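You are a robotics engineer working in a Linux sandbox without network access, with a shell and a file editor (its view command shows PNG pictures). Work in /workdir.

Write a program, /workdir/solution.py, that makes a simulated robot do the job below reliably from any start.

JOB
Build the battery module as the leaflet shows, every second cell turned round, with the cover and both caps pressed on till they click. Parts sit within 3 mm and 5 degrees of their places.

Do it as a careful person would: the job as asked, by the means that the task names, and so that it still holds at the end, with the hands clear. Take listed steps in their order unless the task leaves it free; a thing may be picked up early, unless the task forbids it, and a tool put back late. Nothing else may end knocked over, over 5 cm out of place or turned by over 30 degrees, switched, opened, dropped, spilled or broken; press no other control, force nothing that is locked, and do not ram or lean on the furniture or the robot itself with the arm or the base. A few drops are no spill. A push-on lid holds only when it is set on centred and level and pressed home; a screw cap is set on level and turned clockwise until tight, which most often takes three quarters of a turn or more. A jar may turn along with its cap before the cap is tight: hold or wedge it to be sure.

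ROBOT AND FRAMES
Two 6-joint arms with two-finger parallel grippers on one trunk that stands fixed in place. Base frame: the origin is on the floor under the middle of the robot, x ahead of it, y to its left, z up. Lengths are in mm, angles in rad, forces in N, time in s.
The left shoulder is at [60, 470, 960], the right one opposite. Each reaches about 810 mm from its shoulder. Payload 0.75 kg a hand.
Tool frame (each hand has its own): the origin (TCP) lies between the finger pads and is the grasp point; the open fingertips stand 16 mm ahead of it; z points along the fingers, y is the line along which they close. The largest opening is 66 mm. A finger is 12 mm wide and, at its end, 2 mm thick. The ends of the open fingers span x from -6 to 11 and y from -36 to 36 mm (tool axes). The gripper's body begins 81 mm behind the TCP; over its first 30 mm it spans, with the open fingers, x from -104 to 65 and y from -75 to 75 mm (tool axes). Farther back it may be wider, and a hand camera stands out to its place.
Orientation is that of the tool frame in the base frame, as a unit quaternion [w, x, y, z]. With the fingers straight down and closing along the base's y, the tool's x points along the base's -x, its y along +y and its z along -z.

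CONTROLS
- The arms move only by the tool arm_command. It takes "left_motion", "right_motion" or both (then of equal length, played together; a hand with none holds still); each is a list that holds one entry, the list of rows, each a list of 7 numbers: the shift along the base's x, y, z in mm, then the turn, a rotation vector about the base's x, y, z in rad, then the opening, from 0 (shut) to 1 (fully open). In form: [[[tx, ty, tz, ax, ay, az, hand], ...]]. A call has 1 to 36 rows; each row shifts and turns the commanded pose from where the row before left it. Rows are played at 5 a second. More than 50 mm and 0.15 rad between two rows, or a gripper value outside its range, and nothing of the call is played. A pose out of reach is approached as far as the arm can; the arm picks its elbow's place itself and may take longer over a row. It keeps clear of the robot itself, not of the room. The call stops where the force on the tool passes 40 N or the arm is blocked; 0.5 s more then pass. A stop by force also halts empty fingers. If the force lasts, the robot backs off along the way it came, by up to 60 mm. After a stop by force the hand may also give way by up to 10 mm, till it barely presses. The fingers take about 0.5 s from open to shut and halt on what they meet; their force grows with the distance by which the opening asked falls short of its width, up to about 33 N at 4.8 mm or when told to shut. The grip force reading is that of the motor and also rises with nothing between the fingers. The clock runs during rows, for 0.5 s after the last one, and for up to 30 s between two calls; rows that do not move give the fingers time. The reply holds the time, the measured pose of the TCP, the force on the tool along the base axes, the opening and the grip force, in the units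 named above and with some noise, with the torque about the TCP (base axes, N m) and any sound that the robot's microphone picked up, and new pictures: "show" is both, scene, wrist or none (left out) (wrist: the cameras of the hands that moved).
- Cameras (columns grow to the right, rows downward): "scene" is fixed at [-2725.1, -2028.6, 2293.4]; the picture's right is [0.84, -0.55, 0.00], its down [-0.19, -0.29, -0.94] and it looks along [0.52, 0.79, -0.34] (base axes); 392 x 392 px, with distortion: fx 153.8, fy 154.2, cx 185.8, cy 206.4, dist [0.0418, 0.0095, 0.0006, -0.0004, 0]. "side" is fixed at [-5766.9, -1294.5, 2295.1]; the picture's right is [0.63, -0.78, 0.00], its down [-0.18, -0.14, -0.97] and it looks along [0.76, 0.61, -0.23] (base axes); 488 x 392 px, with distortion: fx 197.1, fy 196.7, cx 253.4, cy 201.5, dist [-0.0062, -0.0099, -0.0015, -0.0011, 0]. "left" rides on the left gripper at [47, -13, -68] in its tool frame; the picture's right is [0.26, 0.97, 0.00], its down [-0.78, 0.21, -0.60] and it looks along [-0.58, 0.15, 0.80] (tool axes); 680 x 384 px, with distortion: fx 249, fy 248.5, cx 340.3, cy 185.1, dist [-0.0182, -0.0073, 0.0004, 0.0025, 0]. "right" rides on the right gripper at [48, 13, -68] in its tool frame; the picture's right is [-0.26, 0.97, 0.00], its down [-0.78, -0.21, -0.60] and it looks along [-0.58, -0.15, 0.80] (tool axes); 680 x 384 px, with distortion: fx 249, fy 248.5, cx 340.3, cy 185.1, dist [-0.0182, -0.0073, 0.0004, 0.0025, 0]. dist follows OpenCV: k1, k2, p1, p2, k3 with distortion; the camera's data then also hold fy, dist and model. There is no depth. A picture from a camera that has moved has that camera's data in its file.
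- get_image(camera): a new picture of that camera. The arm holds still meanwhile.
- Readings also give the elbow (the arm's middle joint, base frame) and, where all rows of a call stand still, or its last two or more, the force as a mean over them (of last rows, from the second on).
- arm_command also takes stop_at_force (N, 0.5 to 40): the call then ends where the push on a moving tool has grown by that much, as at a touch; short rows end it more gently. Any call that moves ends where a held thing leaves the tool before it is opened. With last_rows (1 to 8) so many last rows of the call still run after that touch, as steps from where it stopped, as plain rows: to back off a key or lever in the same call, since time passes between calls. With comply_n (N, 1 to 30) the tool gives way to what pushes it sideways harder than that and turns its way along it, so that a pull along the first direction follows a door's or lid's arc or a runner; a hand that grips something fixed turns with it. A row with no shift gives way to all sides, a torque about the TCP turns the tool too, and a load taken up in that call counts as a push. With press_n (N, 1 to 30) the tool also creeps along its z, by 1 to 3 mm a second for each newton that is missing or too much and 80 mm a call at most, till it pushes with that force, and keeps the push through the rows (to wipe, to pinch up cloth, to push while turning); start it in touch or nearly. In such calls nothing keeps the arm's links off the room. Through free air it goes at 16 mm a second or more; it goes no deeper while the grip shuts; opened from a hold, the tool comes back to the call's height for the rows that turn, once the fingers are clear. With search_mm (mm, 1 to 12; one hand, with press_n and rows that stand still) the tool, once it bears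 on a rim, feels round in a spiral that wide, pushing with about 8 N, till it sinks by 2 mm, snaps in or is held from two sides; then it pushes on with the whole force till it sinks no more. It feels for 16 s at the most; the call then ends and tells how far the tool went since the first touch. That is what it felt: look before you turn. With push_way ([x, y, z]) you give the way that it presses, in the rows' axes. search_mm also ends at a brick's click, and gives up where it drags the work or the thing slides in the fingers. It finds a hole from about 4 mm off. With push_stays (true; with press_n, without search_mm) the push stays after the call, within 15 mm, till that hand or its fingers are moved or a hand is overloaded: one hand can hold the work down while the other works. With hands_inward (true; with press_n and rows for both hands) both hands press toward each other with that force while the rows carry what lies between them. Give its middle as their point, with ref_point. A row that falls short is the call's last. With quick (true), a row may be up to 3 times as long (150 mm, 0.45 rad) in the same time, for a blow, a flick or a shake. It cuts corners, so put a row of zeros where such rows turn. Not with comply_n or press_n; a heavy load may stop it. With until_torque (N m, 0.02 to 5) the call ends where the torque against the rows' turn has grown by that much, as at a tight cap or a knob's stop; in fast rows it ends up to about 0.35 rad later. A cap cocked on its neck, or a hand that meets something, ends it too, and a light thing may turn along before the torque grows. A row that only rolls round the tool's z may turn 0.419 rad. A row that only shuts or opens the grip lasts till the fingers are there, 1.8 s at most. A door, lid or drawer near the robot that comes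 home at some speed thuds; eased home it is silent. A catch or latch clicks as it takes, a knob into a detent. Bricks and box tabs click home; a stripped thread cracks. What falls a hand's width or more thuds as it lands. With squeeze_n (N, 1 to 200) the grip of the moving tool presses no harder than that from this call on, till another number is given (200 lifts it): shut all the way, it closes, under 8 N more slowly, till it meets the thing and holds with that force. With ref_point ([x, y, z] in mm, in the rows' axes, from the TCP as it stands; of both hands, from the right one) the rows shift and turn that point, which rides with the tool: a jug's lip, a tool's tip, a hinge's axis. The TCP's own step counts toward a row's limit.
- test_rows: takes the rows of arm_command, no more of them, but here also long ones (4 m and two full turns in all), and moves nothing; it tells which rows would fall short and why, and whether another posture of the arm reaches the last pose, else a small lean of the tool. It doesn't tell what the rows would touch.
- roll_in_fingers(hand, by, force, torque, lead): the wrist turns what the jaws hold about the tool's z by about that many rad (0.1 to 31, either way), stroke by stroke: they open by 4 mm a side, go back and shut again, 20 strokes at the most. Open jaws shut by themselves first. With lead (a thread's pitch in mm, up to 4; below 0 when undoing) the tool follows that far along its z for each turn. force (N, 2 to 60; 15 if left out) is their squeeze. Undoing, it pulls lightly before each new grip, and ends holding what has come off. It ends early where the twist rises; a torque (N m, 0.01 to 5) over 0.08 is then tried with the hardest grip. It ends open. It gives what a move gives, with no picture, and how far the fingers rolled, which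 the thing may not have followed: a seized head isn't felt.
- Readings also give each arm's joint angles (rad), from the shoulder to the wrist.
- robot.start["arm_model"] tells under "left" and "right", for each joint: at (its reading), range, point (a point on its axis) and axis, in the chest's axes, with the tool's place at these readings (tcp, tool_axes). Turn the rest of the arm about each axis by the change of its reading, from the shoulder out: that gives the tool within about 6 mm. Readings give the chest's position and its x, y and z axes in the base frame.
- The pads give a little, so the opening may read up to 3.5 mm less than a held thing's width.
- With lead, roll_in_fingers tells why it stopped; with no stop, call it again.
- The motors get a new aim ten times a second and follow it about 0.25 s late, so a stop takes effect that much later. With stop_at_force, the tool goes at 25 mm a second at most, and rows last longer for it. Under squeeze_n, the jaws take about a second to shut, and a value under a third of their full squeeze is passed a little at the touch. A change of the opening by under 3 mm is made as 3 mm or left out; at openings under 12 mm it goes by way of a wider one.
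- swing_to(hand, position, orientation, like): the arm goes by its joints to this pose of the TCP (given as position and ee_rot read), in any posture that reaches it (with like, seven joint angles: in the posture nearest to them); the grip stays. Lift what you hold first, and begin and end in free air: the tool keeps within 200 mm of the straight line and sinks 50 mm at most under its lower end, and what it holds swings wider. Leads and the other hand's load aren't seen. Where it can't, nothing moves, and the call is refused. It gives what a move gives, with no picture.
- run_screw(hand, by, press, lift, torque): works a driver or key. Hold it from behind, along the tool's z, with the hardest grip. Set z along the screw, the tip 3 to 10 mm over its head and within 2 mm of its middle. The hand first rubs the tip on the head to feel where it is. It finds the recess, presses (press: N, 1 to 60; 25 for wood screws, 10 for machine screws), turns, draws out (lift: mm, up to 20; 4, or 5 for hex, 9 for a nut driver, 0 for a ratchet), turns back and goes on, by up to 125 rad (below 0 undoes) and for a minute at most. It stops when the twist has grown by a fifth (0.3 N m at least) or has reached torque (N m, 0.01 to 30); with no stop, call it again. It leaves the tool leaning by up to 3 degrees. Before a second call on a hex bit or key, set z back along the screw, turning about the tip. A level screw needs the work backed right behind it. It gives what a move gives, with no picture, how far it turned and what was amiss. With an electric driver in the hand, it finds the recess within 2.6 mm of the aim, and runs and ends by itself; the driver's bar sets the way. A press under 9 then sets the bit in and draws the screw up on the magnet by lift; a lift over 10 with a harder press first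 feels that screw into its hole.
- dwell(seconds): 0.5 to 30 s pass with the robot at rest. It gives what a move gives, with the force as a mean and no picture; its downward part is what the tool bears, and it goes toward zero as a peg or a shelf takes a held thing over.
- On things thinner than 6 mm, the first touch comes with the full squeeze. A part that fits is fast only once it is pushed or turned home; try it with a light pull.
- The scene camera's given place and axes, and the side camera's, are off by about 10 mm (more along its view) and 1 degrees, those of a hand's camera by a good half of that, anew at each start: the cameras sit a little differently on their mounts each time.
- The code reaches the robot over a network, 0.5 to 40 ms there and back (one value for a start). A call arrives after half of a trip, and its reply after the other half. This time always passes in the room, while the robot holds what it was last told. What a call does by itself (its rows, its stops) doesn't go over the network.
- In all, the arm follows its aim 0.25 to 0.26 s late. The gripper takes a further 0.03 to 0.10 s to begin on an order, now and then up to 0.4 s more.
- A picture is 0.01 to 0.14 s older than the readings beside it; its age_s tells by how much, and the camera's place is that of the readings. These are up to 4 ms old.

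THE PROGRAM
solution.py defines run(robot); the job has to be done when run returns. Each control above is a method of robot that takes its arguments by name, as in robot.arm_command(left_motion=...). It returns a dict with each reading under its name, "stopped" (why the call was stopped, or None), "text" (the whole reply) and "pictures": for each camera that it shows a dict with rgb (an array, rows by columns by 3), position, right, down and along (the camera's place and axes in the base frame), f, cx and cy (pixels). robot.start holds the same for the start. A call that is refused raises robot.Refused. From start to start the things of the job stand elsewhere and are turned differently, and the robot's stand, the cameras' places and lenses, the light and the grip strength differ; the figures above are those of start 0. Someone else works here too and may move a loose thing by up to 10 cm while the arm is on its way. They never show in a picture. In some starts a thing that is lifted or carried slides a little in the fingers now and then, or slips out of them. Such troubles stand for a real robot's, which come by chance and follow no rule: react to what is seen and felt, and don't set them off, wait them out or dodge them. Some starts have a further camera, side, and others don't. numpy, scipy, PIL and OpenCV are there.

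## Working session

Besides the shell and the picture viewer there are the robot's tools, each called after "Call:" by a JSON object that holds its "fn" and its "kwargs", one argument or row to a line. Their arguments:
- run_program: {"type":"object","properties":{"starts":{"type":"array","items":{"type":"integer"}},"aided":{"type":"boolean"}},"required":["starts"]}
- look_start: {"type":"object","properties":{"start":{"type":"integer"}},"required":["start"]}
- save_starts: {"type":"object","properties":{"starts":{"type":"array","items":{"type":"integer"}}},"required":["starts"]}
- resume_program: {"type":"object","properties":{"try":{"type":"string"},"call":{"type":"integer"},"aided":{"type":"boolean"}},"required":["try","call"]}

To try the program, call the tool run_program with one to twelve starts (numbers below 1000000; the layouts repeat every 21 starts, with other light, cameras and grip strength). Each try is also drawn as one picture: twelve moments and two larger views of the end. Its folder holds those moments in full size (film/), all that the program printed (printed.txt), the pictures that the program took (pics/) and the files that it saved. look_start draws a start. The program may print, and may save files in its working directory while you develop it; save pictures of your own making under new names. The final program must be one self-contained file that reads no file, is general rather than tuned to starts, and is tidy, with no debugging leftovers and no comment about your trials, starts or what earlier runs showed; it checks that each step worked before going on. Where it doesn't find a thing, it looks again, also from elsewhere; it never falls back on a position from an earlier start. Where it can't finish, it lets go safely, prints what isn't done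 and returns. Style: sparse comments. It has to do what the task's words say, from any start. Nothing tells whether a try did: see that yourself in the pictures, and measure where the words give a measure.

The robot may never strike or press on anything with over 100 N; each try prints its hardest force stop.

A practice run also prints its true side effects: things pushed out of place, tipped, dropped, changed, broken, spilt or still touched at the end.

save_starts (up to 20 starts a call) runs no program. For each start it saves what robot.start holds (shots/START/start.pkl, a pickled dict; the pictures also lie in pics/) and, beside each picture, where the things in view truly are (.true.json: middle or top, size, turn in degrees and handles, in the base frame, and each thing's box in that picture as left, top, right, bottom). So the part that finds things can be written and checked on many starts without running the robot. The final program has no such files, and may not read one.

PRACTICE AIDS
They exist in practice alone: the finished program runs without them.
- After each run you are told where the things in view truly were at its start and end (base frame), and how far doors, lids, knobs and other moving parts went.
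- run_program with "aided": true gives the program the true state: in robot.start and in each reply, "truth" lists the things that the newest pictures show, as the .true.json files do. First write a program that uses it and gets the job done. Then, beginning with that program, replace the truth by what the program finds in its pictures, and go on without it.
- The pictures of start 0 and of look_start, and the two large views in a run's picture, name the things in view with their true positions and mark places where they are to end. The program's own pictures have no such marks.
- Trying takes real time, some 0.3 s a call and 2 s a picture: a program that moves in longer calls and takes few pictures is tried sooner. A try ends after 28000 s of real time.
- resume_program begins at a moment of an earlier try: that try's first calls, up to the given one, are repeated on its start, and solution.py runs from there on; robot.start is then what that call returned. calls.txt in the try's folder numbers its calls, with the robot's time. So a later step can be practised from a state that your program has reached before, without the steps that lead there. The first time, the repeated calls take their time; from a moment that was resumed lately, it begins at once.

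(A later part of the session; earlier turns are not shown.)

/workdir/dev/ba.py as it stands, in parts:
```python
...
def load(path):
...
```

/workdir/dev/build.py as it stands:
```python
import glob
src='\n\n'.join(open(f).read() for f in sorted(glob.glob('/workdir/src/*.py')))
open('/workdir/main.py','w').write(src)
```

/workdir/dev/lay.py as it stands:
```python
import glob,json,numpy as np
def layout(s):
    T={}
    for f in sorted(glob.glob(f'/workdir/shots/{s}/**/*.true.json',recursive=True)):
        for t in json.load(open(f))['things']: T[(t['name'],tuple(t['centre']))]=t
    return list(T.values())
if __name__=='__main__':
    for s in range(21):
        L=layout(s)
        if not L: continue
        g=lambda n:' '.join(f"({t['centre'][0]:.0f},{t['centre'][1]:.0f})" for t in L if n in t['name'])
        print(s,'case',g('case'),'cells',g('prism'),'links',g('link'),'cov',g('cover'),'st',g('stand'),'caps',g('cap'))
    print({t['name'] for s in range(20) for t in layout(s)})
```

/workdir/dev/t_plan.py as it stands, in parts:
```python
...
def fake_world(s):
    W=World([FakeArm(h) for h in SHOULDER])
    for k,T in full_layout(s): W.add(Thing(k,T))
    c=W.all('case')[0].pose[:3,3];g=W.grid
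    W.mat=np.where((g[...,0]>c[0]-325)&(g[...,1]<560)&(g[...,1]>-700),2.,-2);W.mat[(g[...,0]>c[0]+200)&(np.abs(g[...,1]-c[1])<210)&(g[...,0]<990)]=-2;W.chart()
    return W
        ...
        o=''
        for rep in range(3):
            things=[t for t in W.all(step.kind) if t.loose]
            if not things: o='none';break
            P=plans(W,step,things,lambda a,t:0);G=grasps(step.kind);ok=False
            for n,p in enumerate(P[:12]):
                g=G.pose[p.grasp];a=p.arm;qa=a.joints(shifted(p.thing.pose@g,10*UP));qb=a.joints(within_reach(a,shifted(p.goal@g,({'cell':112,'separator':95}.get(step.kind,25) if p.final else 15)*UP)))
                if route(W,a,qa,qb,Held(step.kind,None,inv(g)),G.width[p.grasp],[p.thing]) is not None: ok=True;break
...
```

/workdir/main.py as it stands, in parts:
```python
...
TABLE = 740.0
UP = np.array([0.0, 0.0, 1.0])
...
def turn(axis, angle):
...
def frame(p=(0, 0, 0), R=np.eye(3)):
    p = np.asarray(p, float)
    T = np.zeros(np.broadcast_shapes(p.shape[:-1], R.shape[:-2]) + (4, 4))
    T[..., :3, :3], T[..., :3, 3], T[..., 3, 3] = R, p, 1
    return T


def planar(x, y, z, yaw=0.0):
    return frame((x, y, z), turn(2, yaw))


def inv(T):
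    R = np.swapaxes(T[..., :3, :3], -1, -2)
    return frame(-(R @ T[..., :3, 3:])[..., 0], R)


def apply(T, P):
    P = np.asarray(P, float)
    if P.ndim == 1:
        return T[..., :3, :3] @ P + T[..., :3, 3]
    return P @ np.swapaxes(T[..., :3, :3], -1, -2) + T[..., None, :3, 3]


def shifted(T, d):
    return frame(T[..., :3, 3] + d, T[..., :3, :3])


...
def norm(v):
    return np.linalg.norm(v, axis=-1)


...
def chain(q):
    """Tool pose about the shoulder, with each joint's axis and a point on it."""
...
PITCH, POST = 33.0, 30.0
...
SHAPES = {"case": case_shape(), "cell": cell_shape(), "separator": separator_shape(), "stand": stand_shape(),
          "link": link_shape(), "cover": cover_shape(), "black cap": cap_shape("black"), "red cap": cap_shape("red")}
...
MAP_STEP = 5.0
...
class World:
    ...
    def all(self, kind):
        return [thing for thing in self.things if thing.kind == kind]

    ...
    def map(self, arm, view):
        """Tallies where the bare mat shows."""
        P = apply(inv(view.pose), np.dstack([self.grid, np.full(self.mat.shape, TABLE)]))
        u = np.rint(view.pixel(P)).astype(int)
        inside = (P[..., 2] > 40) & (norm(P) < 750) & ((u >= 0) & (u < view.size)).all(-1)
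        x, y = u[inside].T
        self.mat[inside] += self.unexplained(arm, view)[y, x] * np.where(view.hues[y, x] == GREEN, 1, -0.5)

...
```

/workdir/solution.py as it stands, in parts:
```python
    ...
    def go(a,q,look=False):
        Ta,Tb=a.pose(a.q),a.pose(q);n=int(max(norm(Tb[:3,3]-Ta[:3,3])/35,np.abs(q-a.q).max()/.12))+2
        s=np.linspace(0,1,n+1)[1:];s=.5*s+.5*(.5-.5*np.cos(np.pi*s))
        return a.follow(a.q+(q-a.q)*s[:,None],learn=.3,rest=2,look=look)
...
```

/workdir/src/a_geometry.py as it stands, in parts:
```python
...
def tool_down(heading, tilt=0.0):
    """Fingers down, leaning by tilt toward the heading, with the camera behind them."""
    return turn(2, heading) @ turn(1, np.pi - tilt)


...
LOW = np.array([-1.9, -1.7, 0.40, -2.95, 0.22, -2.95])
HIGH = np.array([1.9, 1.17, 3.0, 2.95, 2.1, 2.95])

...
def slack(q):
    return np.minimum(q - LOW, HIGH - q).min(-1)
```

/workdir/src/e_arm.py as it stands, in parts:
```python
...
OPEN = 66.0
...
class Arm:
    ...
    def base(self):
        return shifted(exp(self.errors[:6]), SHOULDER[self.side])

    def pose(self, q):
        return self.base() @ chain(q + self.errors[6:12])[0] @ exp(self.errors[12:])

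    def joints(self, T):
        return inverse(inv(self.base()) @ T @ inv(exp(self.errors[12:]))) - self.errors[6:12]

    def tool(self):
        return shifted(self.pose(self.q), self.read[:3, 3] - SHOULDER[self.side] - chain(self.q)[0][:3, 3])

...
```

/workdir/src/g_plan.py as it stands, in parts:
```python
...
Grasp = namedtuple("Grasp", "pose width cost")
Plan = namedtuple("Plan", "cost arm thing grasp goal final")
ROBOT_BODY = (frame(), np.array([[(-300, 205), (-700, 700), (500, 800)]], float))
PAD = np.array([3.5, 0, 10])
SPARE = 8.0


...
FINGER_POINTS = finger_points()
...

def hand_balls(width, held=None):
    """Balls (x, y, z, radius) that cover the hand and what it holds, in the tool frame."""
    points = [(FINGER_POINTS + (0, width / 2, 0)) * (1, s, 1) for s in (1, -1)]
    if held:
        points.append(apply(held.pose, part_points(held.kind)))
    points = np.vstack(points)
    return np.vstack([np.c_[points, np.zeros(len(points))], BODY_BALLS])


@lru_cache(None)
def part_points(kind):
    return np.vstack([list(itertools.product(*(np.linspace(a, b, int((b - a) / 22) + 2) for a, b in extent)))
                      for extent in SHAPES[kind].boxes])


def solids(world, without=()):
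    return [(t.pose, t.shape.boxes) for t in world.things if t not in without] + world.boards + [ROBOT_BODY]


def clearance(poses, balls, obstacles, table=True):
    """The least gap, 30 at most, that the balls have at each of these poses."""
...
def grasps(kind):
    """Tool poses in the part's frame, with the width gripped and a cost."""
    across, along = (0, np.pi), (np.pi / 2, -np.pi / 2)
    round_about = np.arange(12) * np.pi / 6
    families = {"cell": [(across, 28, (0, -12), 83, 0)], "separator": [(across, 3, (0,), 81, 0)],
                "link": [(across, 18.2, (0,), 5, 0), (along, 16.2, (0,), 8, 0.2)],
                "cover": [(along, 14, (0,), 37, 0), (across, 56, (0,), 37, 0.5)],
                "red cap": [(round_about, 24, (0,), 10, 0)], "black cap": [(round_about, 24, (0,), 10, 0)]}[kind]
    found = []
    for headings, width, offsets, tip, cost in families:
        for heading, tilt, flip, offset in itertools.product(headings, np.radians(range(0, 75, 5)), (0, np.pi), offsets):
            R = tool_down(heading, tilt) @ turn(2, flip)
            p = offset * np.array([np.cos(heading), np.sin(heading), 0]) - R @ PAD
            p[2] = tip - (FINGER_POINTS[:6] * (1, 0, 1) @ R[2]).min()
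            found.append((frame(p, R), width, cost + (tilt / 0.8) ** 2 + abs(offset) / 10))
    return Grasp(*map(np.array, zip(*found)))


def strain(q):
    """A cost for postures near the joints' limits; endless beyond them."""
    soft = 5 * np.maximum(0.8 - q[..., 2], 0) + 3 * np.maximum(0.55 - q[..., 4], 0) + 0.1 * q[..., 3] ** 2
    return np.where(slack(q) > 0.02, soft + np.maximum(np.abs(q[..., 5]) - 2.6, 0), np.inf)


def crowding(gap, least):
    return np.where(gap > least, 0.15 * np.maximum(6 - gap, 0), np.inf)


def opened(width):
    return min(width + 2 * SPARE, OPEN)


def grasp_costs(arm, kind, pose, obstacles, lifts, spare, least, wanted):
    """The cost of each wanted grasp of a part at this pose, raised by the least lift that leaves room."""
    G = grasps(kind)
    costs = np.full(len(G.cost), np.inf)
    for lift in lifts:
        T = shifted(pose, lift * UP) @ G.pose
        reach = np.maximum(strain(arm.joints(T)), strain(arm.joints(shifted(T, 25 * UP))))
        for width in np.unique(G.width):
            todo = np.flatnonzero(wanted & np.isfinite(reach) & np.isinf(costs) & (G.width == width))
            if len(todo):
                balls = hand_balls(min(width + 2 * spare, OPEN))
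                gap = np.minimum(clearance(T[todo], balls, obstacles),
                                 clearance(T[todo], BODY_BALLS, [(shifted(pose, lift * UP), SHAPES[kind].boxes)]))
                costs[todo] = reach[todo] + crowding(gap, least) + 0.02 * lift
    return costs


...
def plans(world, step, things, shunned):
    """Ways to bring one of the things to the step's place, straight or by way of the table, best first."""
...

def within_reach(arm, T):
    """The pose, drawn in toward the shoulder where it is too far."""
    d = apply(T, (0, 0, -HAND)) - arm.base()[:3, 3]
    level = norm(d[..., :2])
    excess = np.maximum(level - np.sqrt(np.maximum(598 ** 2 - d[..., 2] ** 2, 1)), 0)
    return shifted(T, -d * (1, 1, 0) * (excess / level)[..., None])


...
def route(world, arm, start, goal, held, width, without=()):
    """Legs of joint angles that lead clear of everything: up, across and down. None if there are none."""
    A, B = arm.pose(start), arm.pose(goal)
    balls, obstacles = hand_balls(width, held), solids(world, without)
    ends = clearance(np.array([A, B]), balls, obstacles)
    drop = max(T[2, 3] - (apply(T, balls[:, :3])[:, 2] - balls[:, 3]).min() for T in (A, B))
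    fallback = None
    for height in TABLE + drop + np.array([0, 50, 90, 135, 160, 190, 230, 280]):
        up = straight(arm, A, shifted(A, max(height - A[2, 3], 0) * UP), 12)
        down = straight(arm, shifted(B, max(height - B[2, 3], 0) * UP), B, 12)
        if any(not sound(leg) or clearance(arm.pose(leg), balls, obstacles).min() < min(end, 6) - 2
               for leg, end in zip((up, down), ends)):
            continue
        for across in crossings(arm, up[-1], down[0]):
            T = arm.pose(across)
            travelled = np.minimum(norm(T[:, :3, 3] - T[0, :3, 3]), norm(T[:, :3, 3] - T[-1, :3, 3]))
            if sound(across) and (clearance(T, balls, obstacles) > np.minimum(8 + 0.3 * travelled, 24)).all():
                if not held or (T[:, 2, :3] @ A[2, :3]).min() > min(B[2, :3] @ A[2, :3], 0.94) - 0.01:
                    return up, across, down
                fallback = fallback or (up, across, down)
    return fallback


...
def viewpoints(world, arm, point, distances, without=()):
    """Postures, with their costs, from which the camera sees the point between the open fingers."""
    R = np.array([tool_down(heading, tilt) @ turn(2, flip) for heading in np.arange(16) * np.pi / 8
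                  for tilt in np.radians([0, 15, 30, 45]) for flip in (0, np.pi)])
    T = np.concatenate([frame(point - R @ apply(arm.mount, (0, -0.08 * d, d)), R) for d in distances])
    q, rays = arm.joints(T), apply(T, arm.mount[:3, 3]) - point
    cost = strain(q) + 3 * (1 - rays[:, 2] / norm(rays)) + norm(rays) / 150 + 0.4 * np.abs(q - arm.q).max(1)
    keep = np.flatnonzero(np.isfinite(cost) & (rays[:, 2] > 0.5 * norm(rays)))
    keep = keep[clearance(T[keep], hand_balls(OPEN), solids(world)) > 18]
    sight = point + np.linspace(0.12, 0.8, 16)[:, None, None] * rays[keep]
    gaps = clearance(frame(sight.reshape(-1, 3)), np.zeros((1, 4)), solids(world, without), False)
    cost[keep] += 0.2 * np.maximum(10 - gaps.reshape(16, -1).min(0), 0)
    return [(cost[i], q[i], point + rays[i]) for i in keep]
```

```bash
cd /workdir && python3 - <<'E'
import re
p='src/g_plan.py';s=open(p).read()
a=s.index('def grasp_costs');b=s.index('def within_reach')
new='''def grasp_costs(arm, kind, G, pose, obstacles, tweaks, least, wanted=True):
    """The cost of each wanted grasp of a part at this pose, and the tweak that gives it."""
    costs, chosen = np.full(len(G.cost), np.inf), np.zeros(len(G.cost), int)
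    for k, tweak in enumerate(tweaks):
        raised = shifted(pose, tweak.lift * UP)
        turned = raised @ planar(0, 0, 0, tweak.skew)
        if tweak.skew and clearance(turned[None], part_balls(kind), obstacles, False)[0] < 0:
            continue
        T = turned @ G.pose
        q = arm.joints(T)
        reach = np.maximum(strain(q), strain(arm.joints(shifted(T, 25 * UP)))) + 0.02 * tweak.lift + 5 * abs(tweak.skew)
        for width in np.unique(G.width):
            todo = np.flatnonzero(wanted & (reach < costs) & (G.width == width))
            if len(todo):
                balls = hand_balls(min(width + 2 * tweak.spare, OPEN))
                own = clearance(T[todo], balls, [(raised, SHAPES[kind].boxes)], False) + 3 * (not tweak.skew)
                cost = reach[todo] + crowding(np.minimum(room(arm, q[todo], balls, obstacles), own), least)
                better = cost < costs[todo]
                costs[todo[better]], chosen[todo[better]] = cost[better], k
    return costs, chosen


def staging_places(world, kind, obstacles):
    """Upright poses on the bare mat, well clear of its edges and of other things."""
    free = cv2.distanceTransform(np.uint8(world.table & (world.mat >= 1)), cv2.DIST_L2, 5) * MAP_STEP
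    radius, turns = norm(SHAPES[kind].high[:2]), SHAPES[kind].turns
    spots = world.grid[::5, ::5][free[::5, ::5] > radius + 12]
    gaps = clearance(frame(np.c_[spots, np.full(len(spots), TABLE + 5)]), np.array([(0, 0, 0, radius)]), obstacles, False)
    yaws = np.arange(0, 2 * np.pi / turns - 0.01, np.pi / 8) if turns else np.arange(12) * np.pi / 6
    return np.array([planar(x, y, TABLE, yaw) for x, y in spots[gaps > 14] for yaw in yaws]).reshape(-1, 4, 4)


class Planner:
    """Ways to bring a part to a step's place, straight or by way of the table."""

    def __init__(self, world, step):
        self.world, self.step, self.kind = world, step, step.kind
        self.placing = {arm: self.finals(arm, grasps(self.kind)) for arm in world.arms}

    def finals(self, arm, G):
        """For each grasp, the cost of the best goal, that goal, and the lift at which to let go."""
        goals, tweaks = self.step.goals(self.world), [Tweak(lift, 0, 2.5) for lift in self.step.lifts]
        obstacles = solids(self.world, [self.step.thing])
        tried = [grasp_costs(arm, self.kind, G, goal, obstacles, tweaks, 0.8) for goal, _ in goals]
        costs = np.array([own + extra for (own, _), (_, extra) in zip(tried, goals)])
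        return costs.min(0), [(goals[k][0], tweaks[tried[k][1][i]].lift) for i, k in enumerate(costs.argmin(0))]

    def picks(self, things, shunned):
        """Plans that begin with a pick, best first."""
        G, found, picking = grasps(self.kind), [], {}
        for arm, thing in itertools.product(self.world.arms, things):
            cost, tweak = grasp_costs(arm, self.kind, G, thing.pose, solids(self.world, [thing]), PICKS, 2)
            picking[arm, thing] = cost + G.cost + shunned(arm, thing), tweak
            total, ends = picking[arm, thing][0] + self.placing[arm][0], self.placing[arm][1]
            found += [Plan(total[i], arm, thing, i, PICKS[tweak[i]], *ends[i], True)
                      for i in np.argsort(total)[:6] if np.isfinite(total[i])]
        if min([plan.cost for plan in found], default=np.inf) > 4:
            for (arm, thing), (cost, tweak) in picking.items():
                found += [Plan(total, arm, thing, i, PICKS[tweak[i]], place, 0, False)
                          for total, i, place in self.detours(arm, G, cost, thing.pose, solids(self.world, [thing]))]
        return sorted(found, key=lambda plan: plan.cost)

    def places(self, arm, final):
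        """Plans for the part that the arm holds, best first."""
        G = Grasp(inv(arm.held.pose)[None], np.array([arm.held.width]), np.zeros(1))
        (cost,), (end,) = self.finals(arm, G)
        if np.isfinite(cost) and final:
            yield Plan(cost, arm, None, 0, None, *end, True)
        found = self.detours(arm, G, G.cost, arm.tool(), solids(self.world))
        for total, _, place in sorted(found, key=lambda f: f[0]):
            yield Plan(total, arm, None, 0, None, place, 0, False)

    def detours(self, arm, first, costs, start, obstacles):
        """Places on the table that one of the first grasps reaches and from which the goal can be reached."""
        if self.kind == "separator" or np.isinf(costs).all():
            return []
        G, found, places = grasps(self.kind), [], staging_places(self.world, self.kind, obstacles)

        def leg(arm, G, own):
            best = np.argsort(own)[:30]
            return (strain(arm.joints(places[:, None] @ G.pose[best])) + own[best]).min(1)

        onward = np.min([leg(a, G, G.cost + self.placing[a][0]) for a in self.world.arms], 0)
        again = leg(arm, G, G.cost) + 15
        rough = leg(arm, first, costs) + np.minimum(onward, again) + 0.002 * norm(places[:, :2, 3] - start[:2, 3])
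        for _ in range(12):
            if rough.min(initial=np.inf) == np.inf:
                break
            k = rough.argmin()
            rough[norm(places[:, :2, 3] - places[k, :2, 3]) < 30] += 0.7
            rough[k] = np.inf
            down = costs + grasp_costs(arm, self.kind, first, places[k], obstacles, [Tweak(0, 0, 4)], 3, costs < costs.min() + 3)[0]
            then = min((G.cost + self.placing[a][0] + grasp_costs(a, self.kind, G, places[k], obstacles, PICKS[:1], 4,
                                                                  np.isfinite(self.placing[a][0]))[0]).min() for a in self.world.arms)
            if np.isfinite(down.min() + min(then, again[k])):
                found.append((down.min() + min(then, again[k]) + 3, down.argmin(), places[k]))
        return found


'''
s=s[:a]+new+s[b:]
s=s.replace('''Plan = namedtuple("Plan", "cost arm thing grasp goal final")''','''Tweak = namedtuple("Tweak", "lift skew spare")
Plan = namedtuple("Plan", "cost arm thing grasp tweak goal lift final")
# Jaws that close askew turn a part into line, which brings far parts within reach.
PICKS = [Tweak(0, 0, 8)] + [Tweak(0, s * skew, 26) for skew in (0.15, 0.3, 0.45, 0.6) for s in (1, -1)]''')
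s=s.replace("SPARE = 8.0\n","")
s=s.replace('''def opened(width):
    return min(width + 2 * SPARE, OPEN)


''','')
s=s.replace('''

def hand_balls(width, held=None):
    """Balls (x, y, z, radius) that cover the hand and what it holds, in the tool frame."""
    points = [(FINGER_POINTS + (0, width / 2, 0)) * (1, s, 1) for s in (1, -1)]
    if held:
        points.append(apply(held.pose, part_points(held.kind)))
''','''
FOREARM_BALLS = np.array([(0, 0, -z, 36) for z in (40, 85, 130, 175)], float)


def hand_balls(width, held=None):
    """Balls (x, y, z, radius) that cover the hand and what it holds, in the tool frame."""
    points = [(FINGER_POINTS + (0, width / 2, 0)) * (1, s, 1) for s in (1, -1)]
    if held:
        points.append(apply(held.pose, part_balls(held.kind)[:, :3]))
''')
s=s.replace('''def part_points(kind):
    return np.vstack([list(itertools.product(*(np.linspace(a, b, int((b - a) / 22) + 2) for a, b in extent)))
''','''def part_balls(kind):
    return np.vstack([list(itertools.product(*(np.linspace(a, b, int((b - a) / 22) + 2) for a, b in extent), [0]))
''')
s=s.replace('''@lru_cache(None)
def grasps(kind):''','''def room(arm, q, balls, obstacles):
    return np.minimum(clearance(arm.pose(q), balls, obstacles), clearance(arm.forearm(q), FOREARM_BALLS, obstacles))


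@lru_cache(None)
def grasps(kind):''')
s=s.replace("ends = clearance(np.array([A, B]), balls, obstacles)","ends = room(arm, np.array([start, goal]), balls, obstacles)")
s=s.replace("clearance(arm.pose(leg), balls, obstacles).min()","room(arm, leg, balls, obstacles).min()")
s=s.replace("(clearance(T, balls, obstacles) > np.minimum","(room(arm, across, balls, obstacles) > np.minimum")
s=s.replace("keep[clearance(T[keep], hand_balls(OPEN), solids(world)) > 18]","keep[room(arm, q[keep], hand_balls(OPEN), solids(world)) > 18]")
s=s.replace("np.radians(range(0, 75, 5))","np.radians(range(0, 80, 5))")
open(p,'w').write(s)
p='src/e_arm.py';s=open(p).read()
s=s.replace('''    def joints(self, T):''','''    def forearm(self, q):
        q = q + self.errors[6:12]
        return self.base() @ frame(chain(q)[2][..., 3, :], turn(2, q[..., 0]) @ turn(1, q[..., 1] + q[..., 2]))

    def joints(self, T):''')
open(p,'w').write(s)
p='dev/t_plan.py';s=open(p).read()
s=s.replace("P=plans(W,step,things,lambda a,t:0)","P=Planner(W,step).picks(things,lambda a,t:0)")
s=s.replace("qa=a.joints(shifted(p.thing.pose@g,10*UP))","qa=a.joints(shifted(p.thing.pose@planar(0,0,0,p.tweak.skew)@g,10*UP))")
s=s.replace("""{'*'*n}\"""","""{'*'*n}{'~%.0f'%np.degrees(p.tweak.skew) if p.tweak.skew else ''}\"""")
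s=s.replace("for rep in range(3)","for rep in range(4)")
open(p,'w').write(s)
E
python3 dev/build.py && export OMP_NUM_THREADS=1 OPENBLAS_NUM_THREADS=1 && (python3 dev/t_plan.py 0 1 3 6 & python3 dev/t_plan.py 10 12 16 18 20; wait)
```

```text
0 [ 555 -100] r30f/2 l0>r15/0 l15>r25/1 l45>r10/1 r25f/1 r20/0 r15/0 r35f/1 r20f/1 none r50~-17>r30/1 l40f/1 l0>r5/0 23s
10 [605 -50] r60/5 l0>r40f/1 l15f>r50/2 l40f~17>r35/1 r55f/3 r50/2 r35f/1 r55/6 r45f/2 r35/3 r60/3 l40f/1 l0>r25/0 27s
12 [505 -50] l35f/2 r35/1 l40f/3 r50~-17/4 r30f/1 r20f/0 r10f/0 r40f/2 r20f/1 r15/1 r25/1 l20/0 l45/1 19s
1 [ 555 -100] r30f/1 l0>r15/0 l10>r25/1 l20>r10f/1 r25f/1 r20f/0 r15f/0 r35f/2 r20f/1 r35/1 FAIL0 l40f/1 l0>r5/0 27s
16 [555   0] l30f/1 r40f/1 l40f/2 FAIL0 r65/3 r50f/2 r35f/1 r0>l45f/2 r45f/3 r40f/2 r55f~9/3 l20/0 none 16s
3 [ 555 -100] l0>r30f/1 l0>r15/0 l20>r25/1 FAIL0 r25f/1 r20/0 r15/0 r35f/1 r20f/1 r15f/1 r50~-9/3 l40f/1 l0>r5/0 26s
18 [555   0] l30f/1 l60f/3 l45/2 l50~-26>r30f/1 r65/3 r50f/2 r35f/2 r0>l45f/2 r45f/2 r40/2 r55f~34/5 l20/0 l40f/1 20s
6 [505 -50] l35f/2 r30f/1 l0>r25/1 l30f>r5f/1 r30f/1 r20f/0 r10f/0 r40f/2 r20/1 r35f~34/5 r20f>r20f/0 l20/0 l45/1 25s
20 [ 555 -100] r30f/1 r40~-17/3 l0>r25/1 l0>r10/1 r25f/1 r20/0 r15/0 r35f/1 r20f/1 r20/1 r25f>r30/1 l40f/1 l0>r5/0 25s
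```

```bash
cd /workdir && cat > /tmp/d2.py <<'E'
import sys; sys.path.insert(0,'/workdir/dev')
from t_plan import *
for s,k,xy,side in ((3,'cell',(704,-183),1),(16,'cell',(689,106),0),(1,'cover',(698,-186),1)):
    W=fake_world(s);t=min(W.all(k),key=lambda t:norm(t.pose[:2,3]-xy));a=W.arms[side];G=grasps(k)
    obs=[o for o in W.things if o is not t and o.kind in('case','stand','separator')]
    print(s,[(o.kind,o.pose[:2,3]) for o in obs], W.boards[0][0][:3,3])
    for tw in PICKS:
        T=t.pose@planar(0,0,0,tw.skew)@G.pose;q=a.joints(T);r=np.maximum(strain(q),strain(a.joints(shifted(T,25*UP))))
        for i in np.flatnonzero(np.isfinite(r))[np.argsort((r+G.cost)[np.isfinite(r)])][:3]:
            b=hand_balls(min(G.width[i]+2*tw.spare,66))
            print('  ',tw.skew,round(np.degrees(np.arccos(-G.pose[i,2,2]))),G.width[i],q[i],'own',clearance(T[i:i+1],b,[(t.pose,t.shape.boxes)]),[round(float(room(a,q[i:i+1],b,[(o.pose,o.shape.boxes)])[0])) for o in obs],room(a,q[i:i+1],b,W.boards),clearance((t.pose@planar(0,0,0,tw.skew))[None],part_balls(k),solids(W,[t]),False))
E
python3 /tmp/d2.py
```

```text
3 [('separator', array([ 540., -314.])), ('separator', array([ 551., -373.])), ('separator', array([ 561., -432.])), ('case', array([ 555., -100.])), ('stand', array([ 551., -373.]))] [ 755. -100.  740.]
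   0.6 55 28 [ 0.61  1.1   0.79 -1.03  0.81 -1.7 ] own [-0.34] [30, 30, 30, -20, 30] [30.] [3.92]
   0.6 55 28 [ 0.6   1.1   0.76 -1.01  0.82  1.4 ] own [0.92] [30, 30, 30, -16, 30] [30.] [3.92]
   0.6 50 28 [ 0.59  1.12  0.7  -0.86  0.86 -1.87] own [-0.21] [30, 30, 30, -17, 30] [30.] [3.92]
16 [('separator', array([ 612., -187.])), ('separator', array([ 582., -239.])), ('separator', array([ 553., -291.])), ('case', array([555.,   0.])), ('stand', array([ 582., -239.]))] [755.   0. 740.]
1 [('separator', array([ 480., -228.])), ('separator', array([ 477., -288.])), ('separator', array([ 474., -348.])), ('stand', array([ 477., -288.])), ('case', array([ 555., -100.]))] [ 755. -100.  740.]
   0 45 56 [ 0.56  1.12  0.82 -0.77  0.71 -1.97] own [3.8] [30, 30, 30, 30, -24] [30.] [-2.55]
   0 45 56 [ 0.55  1.13  0.78 -0.75  0.73  1.14] own [3.8] [30, 30, 30, 30, -14] [30.] [-2.55]
   0 50 56 [ 0.57  1.1   0.88 -0.95  0.66  1.33] own [3.8] [30, 30, 30, 30, -22] [30.] [-2.55]
   0.15 40 56 [ 0.51  1.08  0.84 -0.54  0.65 -2.3 ] own [3.8] [22, 30, 30, 30, -19] [30.] [2.71]
   0.15 40 56 [ 0.51  1.1   0.79 -0.51  0.68  0.81] own [3.8] [30, 30, 30, 30, -15] [30.] [2.71]
   0.15 45 56 [ 0.52  1.06  0.91 -0.7   0.57  1.  ] own [3.8] [30, 30, 30, 30, -17] [30.] [2.71]
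   0.3 35 56 [ 0.47  1.09  0.78 -0.28  0.7  -2.67] own [3.8] [18, 30, 30, 30, -2] [30.] [-3.1]
   0.3 40 56 [ 0.48  1.06  0.87 -0.38  0.57  0.57] own [3.8] [30, 30, 30, 30, -5] [30.] [-3.1]
   0.3 40 56 [ 0.48  1.04  0.92 -0.41  0.54 -2.54] own [3.8] [14, 30, 30, 30, -2] [30.] [-3.1]
   0.45 35 56 [ 0.44  1.09  0.77 -0.12  0.68  0.2 ] own [3.8] [30, 30, 30, 30, 3] [30.] [-9.34]
   0.45 40 56 [ 0.44  1.04  0.92 -0.18  0.5   0.26] own [3.8] [30, 30, 30, 30, -3] [30.] [-9.34]
   0.45 40 56 [ 0.45  1.02  0.96 -0.19  0.47 -2.86] own [3.8] [14, 30, 30, 30, -8] [30.] [-9.34]
   -0.45 45 14 [0.28 1.12 0.82 0.77 0.71 1.97] own [3.8] [30, 30, 30, 30, 14] [30.] [-20.92]
   -0.45 45 14 [ 0.28  1.13  0.78  0.75  0.73 -1.14] own [3.8] [30, 30, 30, 30, 13] [30.] [-20.92]
   -0.45 50 14 [ 0.27  1.1   0.87  0.95  0.66 -1.33] own [3.8] [30, 30, 30, 30, 14] [30.] [-20.92]
   0.6 35 56 [ 0.41  1.09  0.77  0.05  0.67 -0.08] own [3.8] [30, 30, 30, 30, -4] [30.] [-16.28]
   0.6 40 56 [ 0.41  1.03  0.92  0.07  0.49 -0.1 ] own [3.8] [30, 30, 30, 30, -11] [30.] [-16.28]
   0.6 45 56 [ 0.41  1.    1.04  0.12  0.32 -0.15] own [3.8] [30, 30, 30, 30, -15] [30.] [-16.28]
   -0.6 40 14 [0.32 1.09 0.84 0.54 0.66 2.3 ] own [3.8] [30, 30, 30, 30, 4] [30.] [-24.62]
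   -0.6 40 14 [ 0.33  1.1   0.79  0.51  0.68 -0.81] own [3.8] [30, 30, 30, 30, 4] [30.] [-24.62]
   -0.6 45 14 [ 0.32  1.06  0.91  0.7   0.57 -1.  ] own [3.8] [30, 30, 30, 30, 4] [30.] [-24.62]
```

```bash
cd /workdir && python3 - <<'E'
import pickle,glob
st=pickle.load(open('shots/1/start.pkl','rb'))
for k,v in st['arm_model']['right'].items(): print(k,v)
p='src/g_plan.py';s=open(p).read()
s=s.replace('''        if tweak.skew and clearance(turned[None], part_balls(kind), obstacles, False)[0] < 0:
            continue
''','''        overlap = max(-clearance(turned[None], part_balls(kind), obstacles, False)[0], 0) if tweak.skew else 0
        if overlap > 22:
            continue
''')
s=s.replace('''        reach = np.maximum(strain(q), strain(arm.joints(shifted(T, 25 * UP)))) + 0.02 * tweak.lift + 5 * abs(tweak.skew)
''','''        reach = np.maximum(strain(q), strain(arm.joints(shifted(T, 25 * UP))))
        reach += 0.02 * tweak.lift + 5 * abs(tweak.skew) + 0.3 * overlap
''')
a=s.index('    families = {');b=s.index('def strain')
s=s[:a]+'''    cap = [(round_about, 24, 0, 10, 0)]
    families = {"cell": [(across, 28, 0, 83, 0), ([0], 28, -12, 83, 1.2), ([np.pi], 28, 12, 83, 1.2),
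                         (round_about, 6.4, POST, 100, SHAKY), (round_about, 6.4, -POST, 100, SHAKY)],
                "separator": [(across, 3, 0, 81, 0)], "link": [(across, 18.2, 0, 5, 0), (along, 16.2, 0, 8, 0.2)],
                "cover": [(along, 14, 0, 37, 0), (across, 56, 0, 37, 0.5)], "red cap": cap, "black cap": cap}[kind]
    found = []
    for headings, width, x, tip, cost in families:
        for heading, tilt, flip in itertools.product(headings, np.radians(range(0, 80, 5)), (0, np.pi)):
            R = tool_down(heading, tilt) @ turn(2, flip)
            p = (x, 0, 0) - R @ PAD
            p[2] = tip - (FINGER_POINTS[:6] * (1, 0, 1) @ R[2]).min()
            found.append((frame(p, R), width, cost + (tilt / 0.8) ** 2))
    return Grasp(*map(np.array, zip(*found)))


'''+s[b:]
s=s.replace("PAD = np.array([3.5, 0, 10])\n","PAD = np.array([3.5, 0, 10])\nSHAKY = 7.0  # a grasp that costs this much only serves to bring a part nearer\n")
s=s.replace("obstacles, tweaks, 0.8) for goal","obstacles, tweaks, 0.8, G.cost < SHAKY) for goal")
s=s.replace('''    soft = 5 * np.maximum(0.8 - q[..., 2], 0) + 3 * np.maximum(0.55 - q[..., 4], 0) + 0.1 * q[..., 3] ** 2
    return np.where(slack(q) > 0.02, soft + np.maximum(np.abs(q[..., 5]) - 2.6, 0), np.inf)''','''    _, shoulder, elbow, roll, pitch, spin = np.moveaxis(q, -1, 0)
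    soft = np.maximum([12 * (shoulder - 1.12), 5 * (0.8 - elbow), 3 * (0.55 - pitch), np.abs(spin) - 2.6], 0).sum(0)
    return np.where(slack(q) > 0.02, soft + 0.1 * roll ** 2, np.inf)''')
open(p,'w').write(s)
p='src/a_geometry.py';s=open(p).read()
s=s.replace("1.9, 1.17, 3.0","1.9, 1.24, 3.0")
open(p,'w').write(s)
E
python3 dev/build.py && export OMP_NUM_THREADS=1 OPENBLAS_NUM_THREADS=1 && (python3 dev/t_plan.py 1 3 & python3 dev/t_plan.py 16 10; wait)
```

```text
at [0.70075, 0.09983, 0.0, 1.53729, 0.00017, 1.51268, 0.69761]
range [[-3.05433, 3.05433], [-1.81514, 1.22173], [0.0, 0.0], [0.03491, 3.10669], [-3.05433, 3.05433], [-1.8326, 2.19911], [-3.05433, 3.05433]]
point [[60.0, -470.0, -48.1], [60.0, -470.0, 0.0], [60.0, -470.0, 0.0], [128.2, -412.5, 292.6], [280.7, -283.8, 279.3], [357.0, -219.5, 272.7], [356.3, -220.1, 167.9]]
axis [[0.0, 0.0, 1.0], [-0.6447, 0.7644, 0.0], [0.0, 0.0, 0.0], [-0.6447, 0.7644, 0.0], [0.7627, 0.6433, -0.0663], [-0.6447, 0.7644, 0.0001], [-0.0063, -0.0052, -1.0]]
slides [False, False, False, False, False, False, False]
tcp [355.8, -220.5, 73.0]
tool_axes [[-1.0, -0.0023, 0.0055], [-0.0023, 1.0, -0.0051], [-0.0055, -0.0051, -1.0]]
16 [555   0] l30f/1 r40f/1 l40f/2 l45f>r30f/1 r60f/3 r50f/2 r35f/1 r0>l45f/2 r45f/3 r40f/2 r60/3 l20/0 none 22s
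1 [ 555 -100] r30f/1 l0>r15/0 l10>r25/1 l20>r10f/1 r25f/1 r20f/0 r15f/0 r35f/2 r20f/1 r35f/1 r35~26>r30f/1 l40f/1 l0>r5/0 37s
10 [605 -50] l65/5 r55f~-9/3 l0>r50/2 l40f~17>r35/1 r55f/3 r50/2 r35f/1 r55/6 r45f/2 r35/3 r60/4 l40f/1 l0>r25/0 27s
3 [ 555 -100] l0>r30f/1 l0>r15/0 l20>r25/1 r40>r10/1 r25f/1 r20/0 r15/0 r35f/1 r20f/1 r15f/1 r50f~-9/3 l40f/1 l0>r5/0 39s
```

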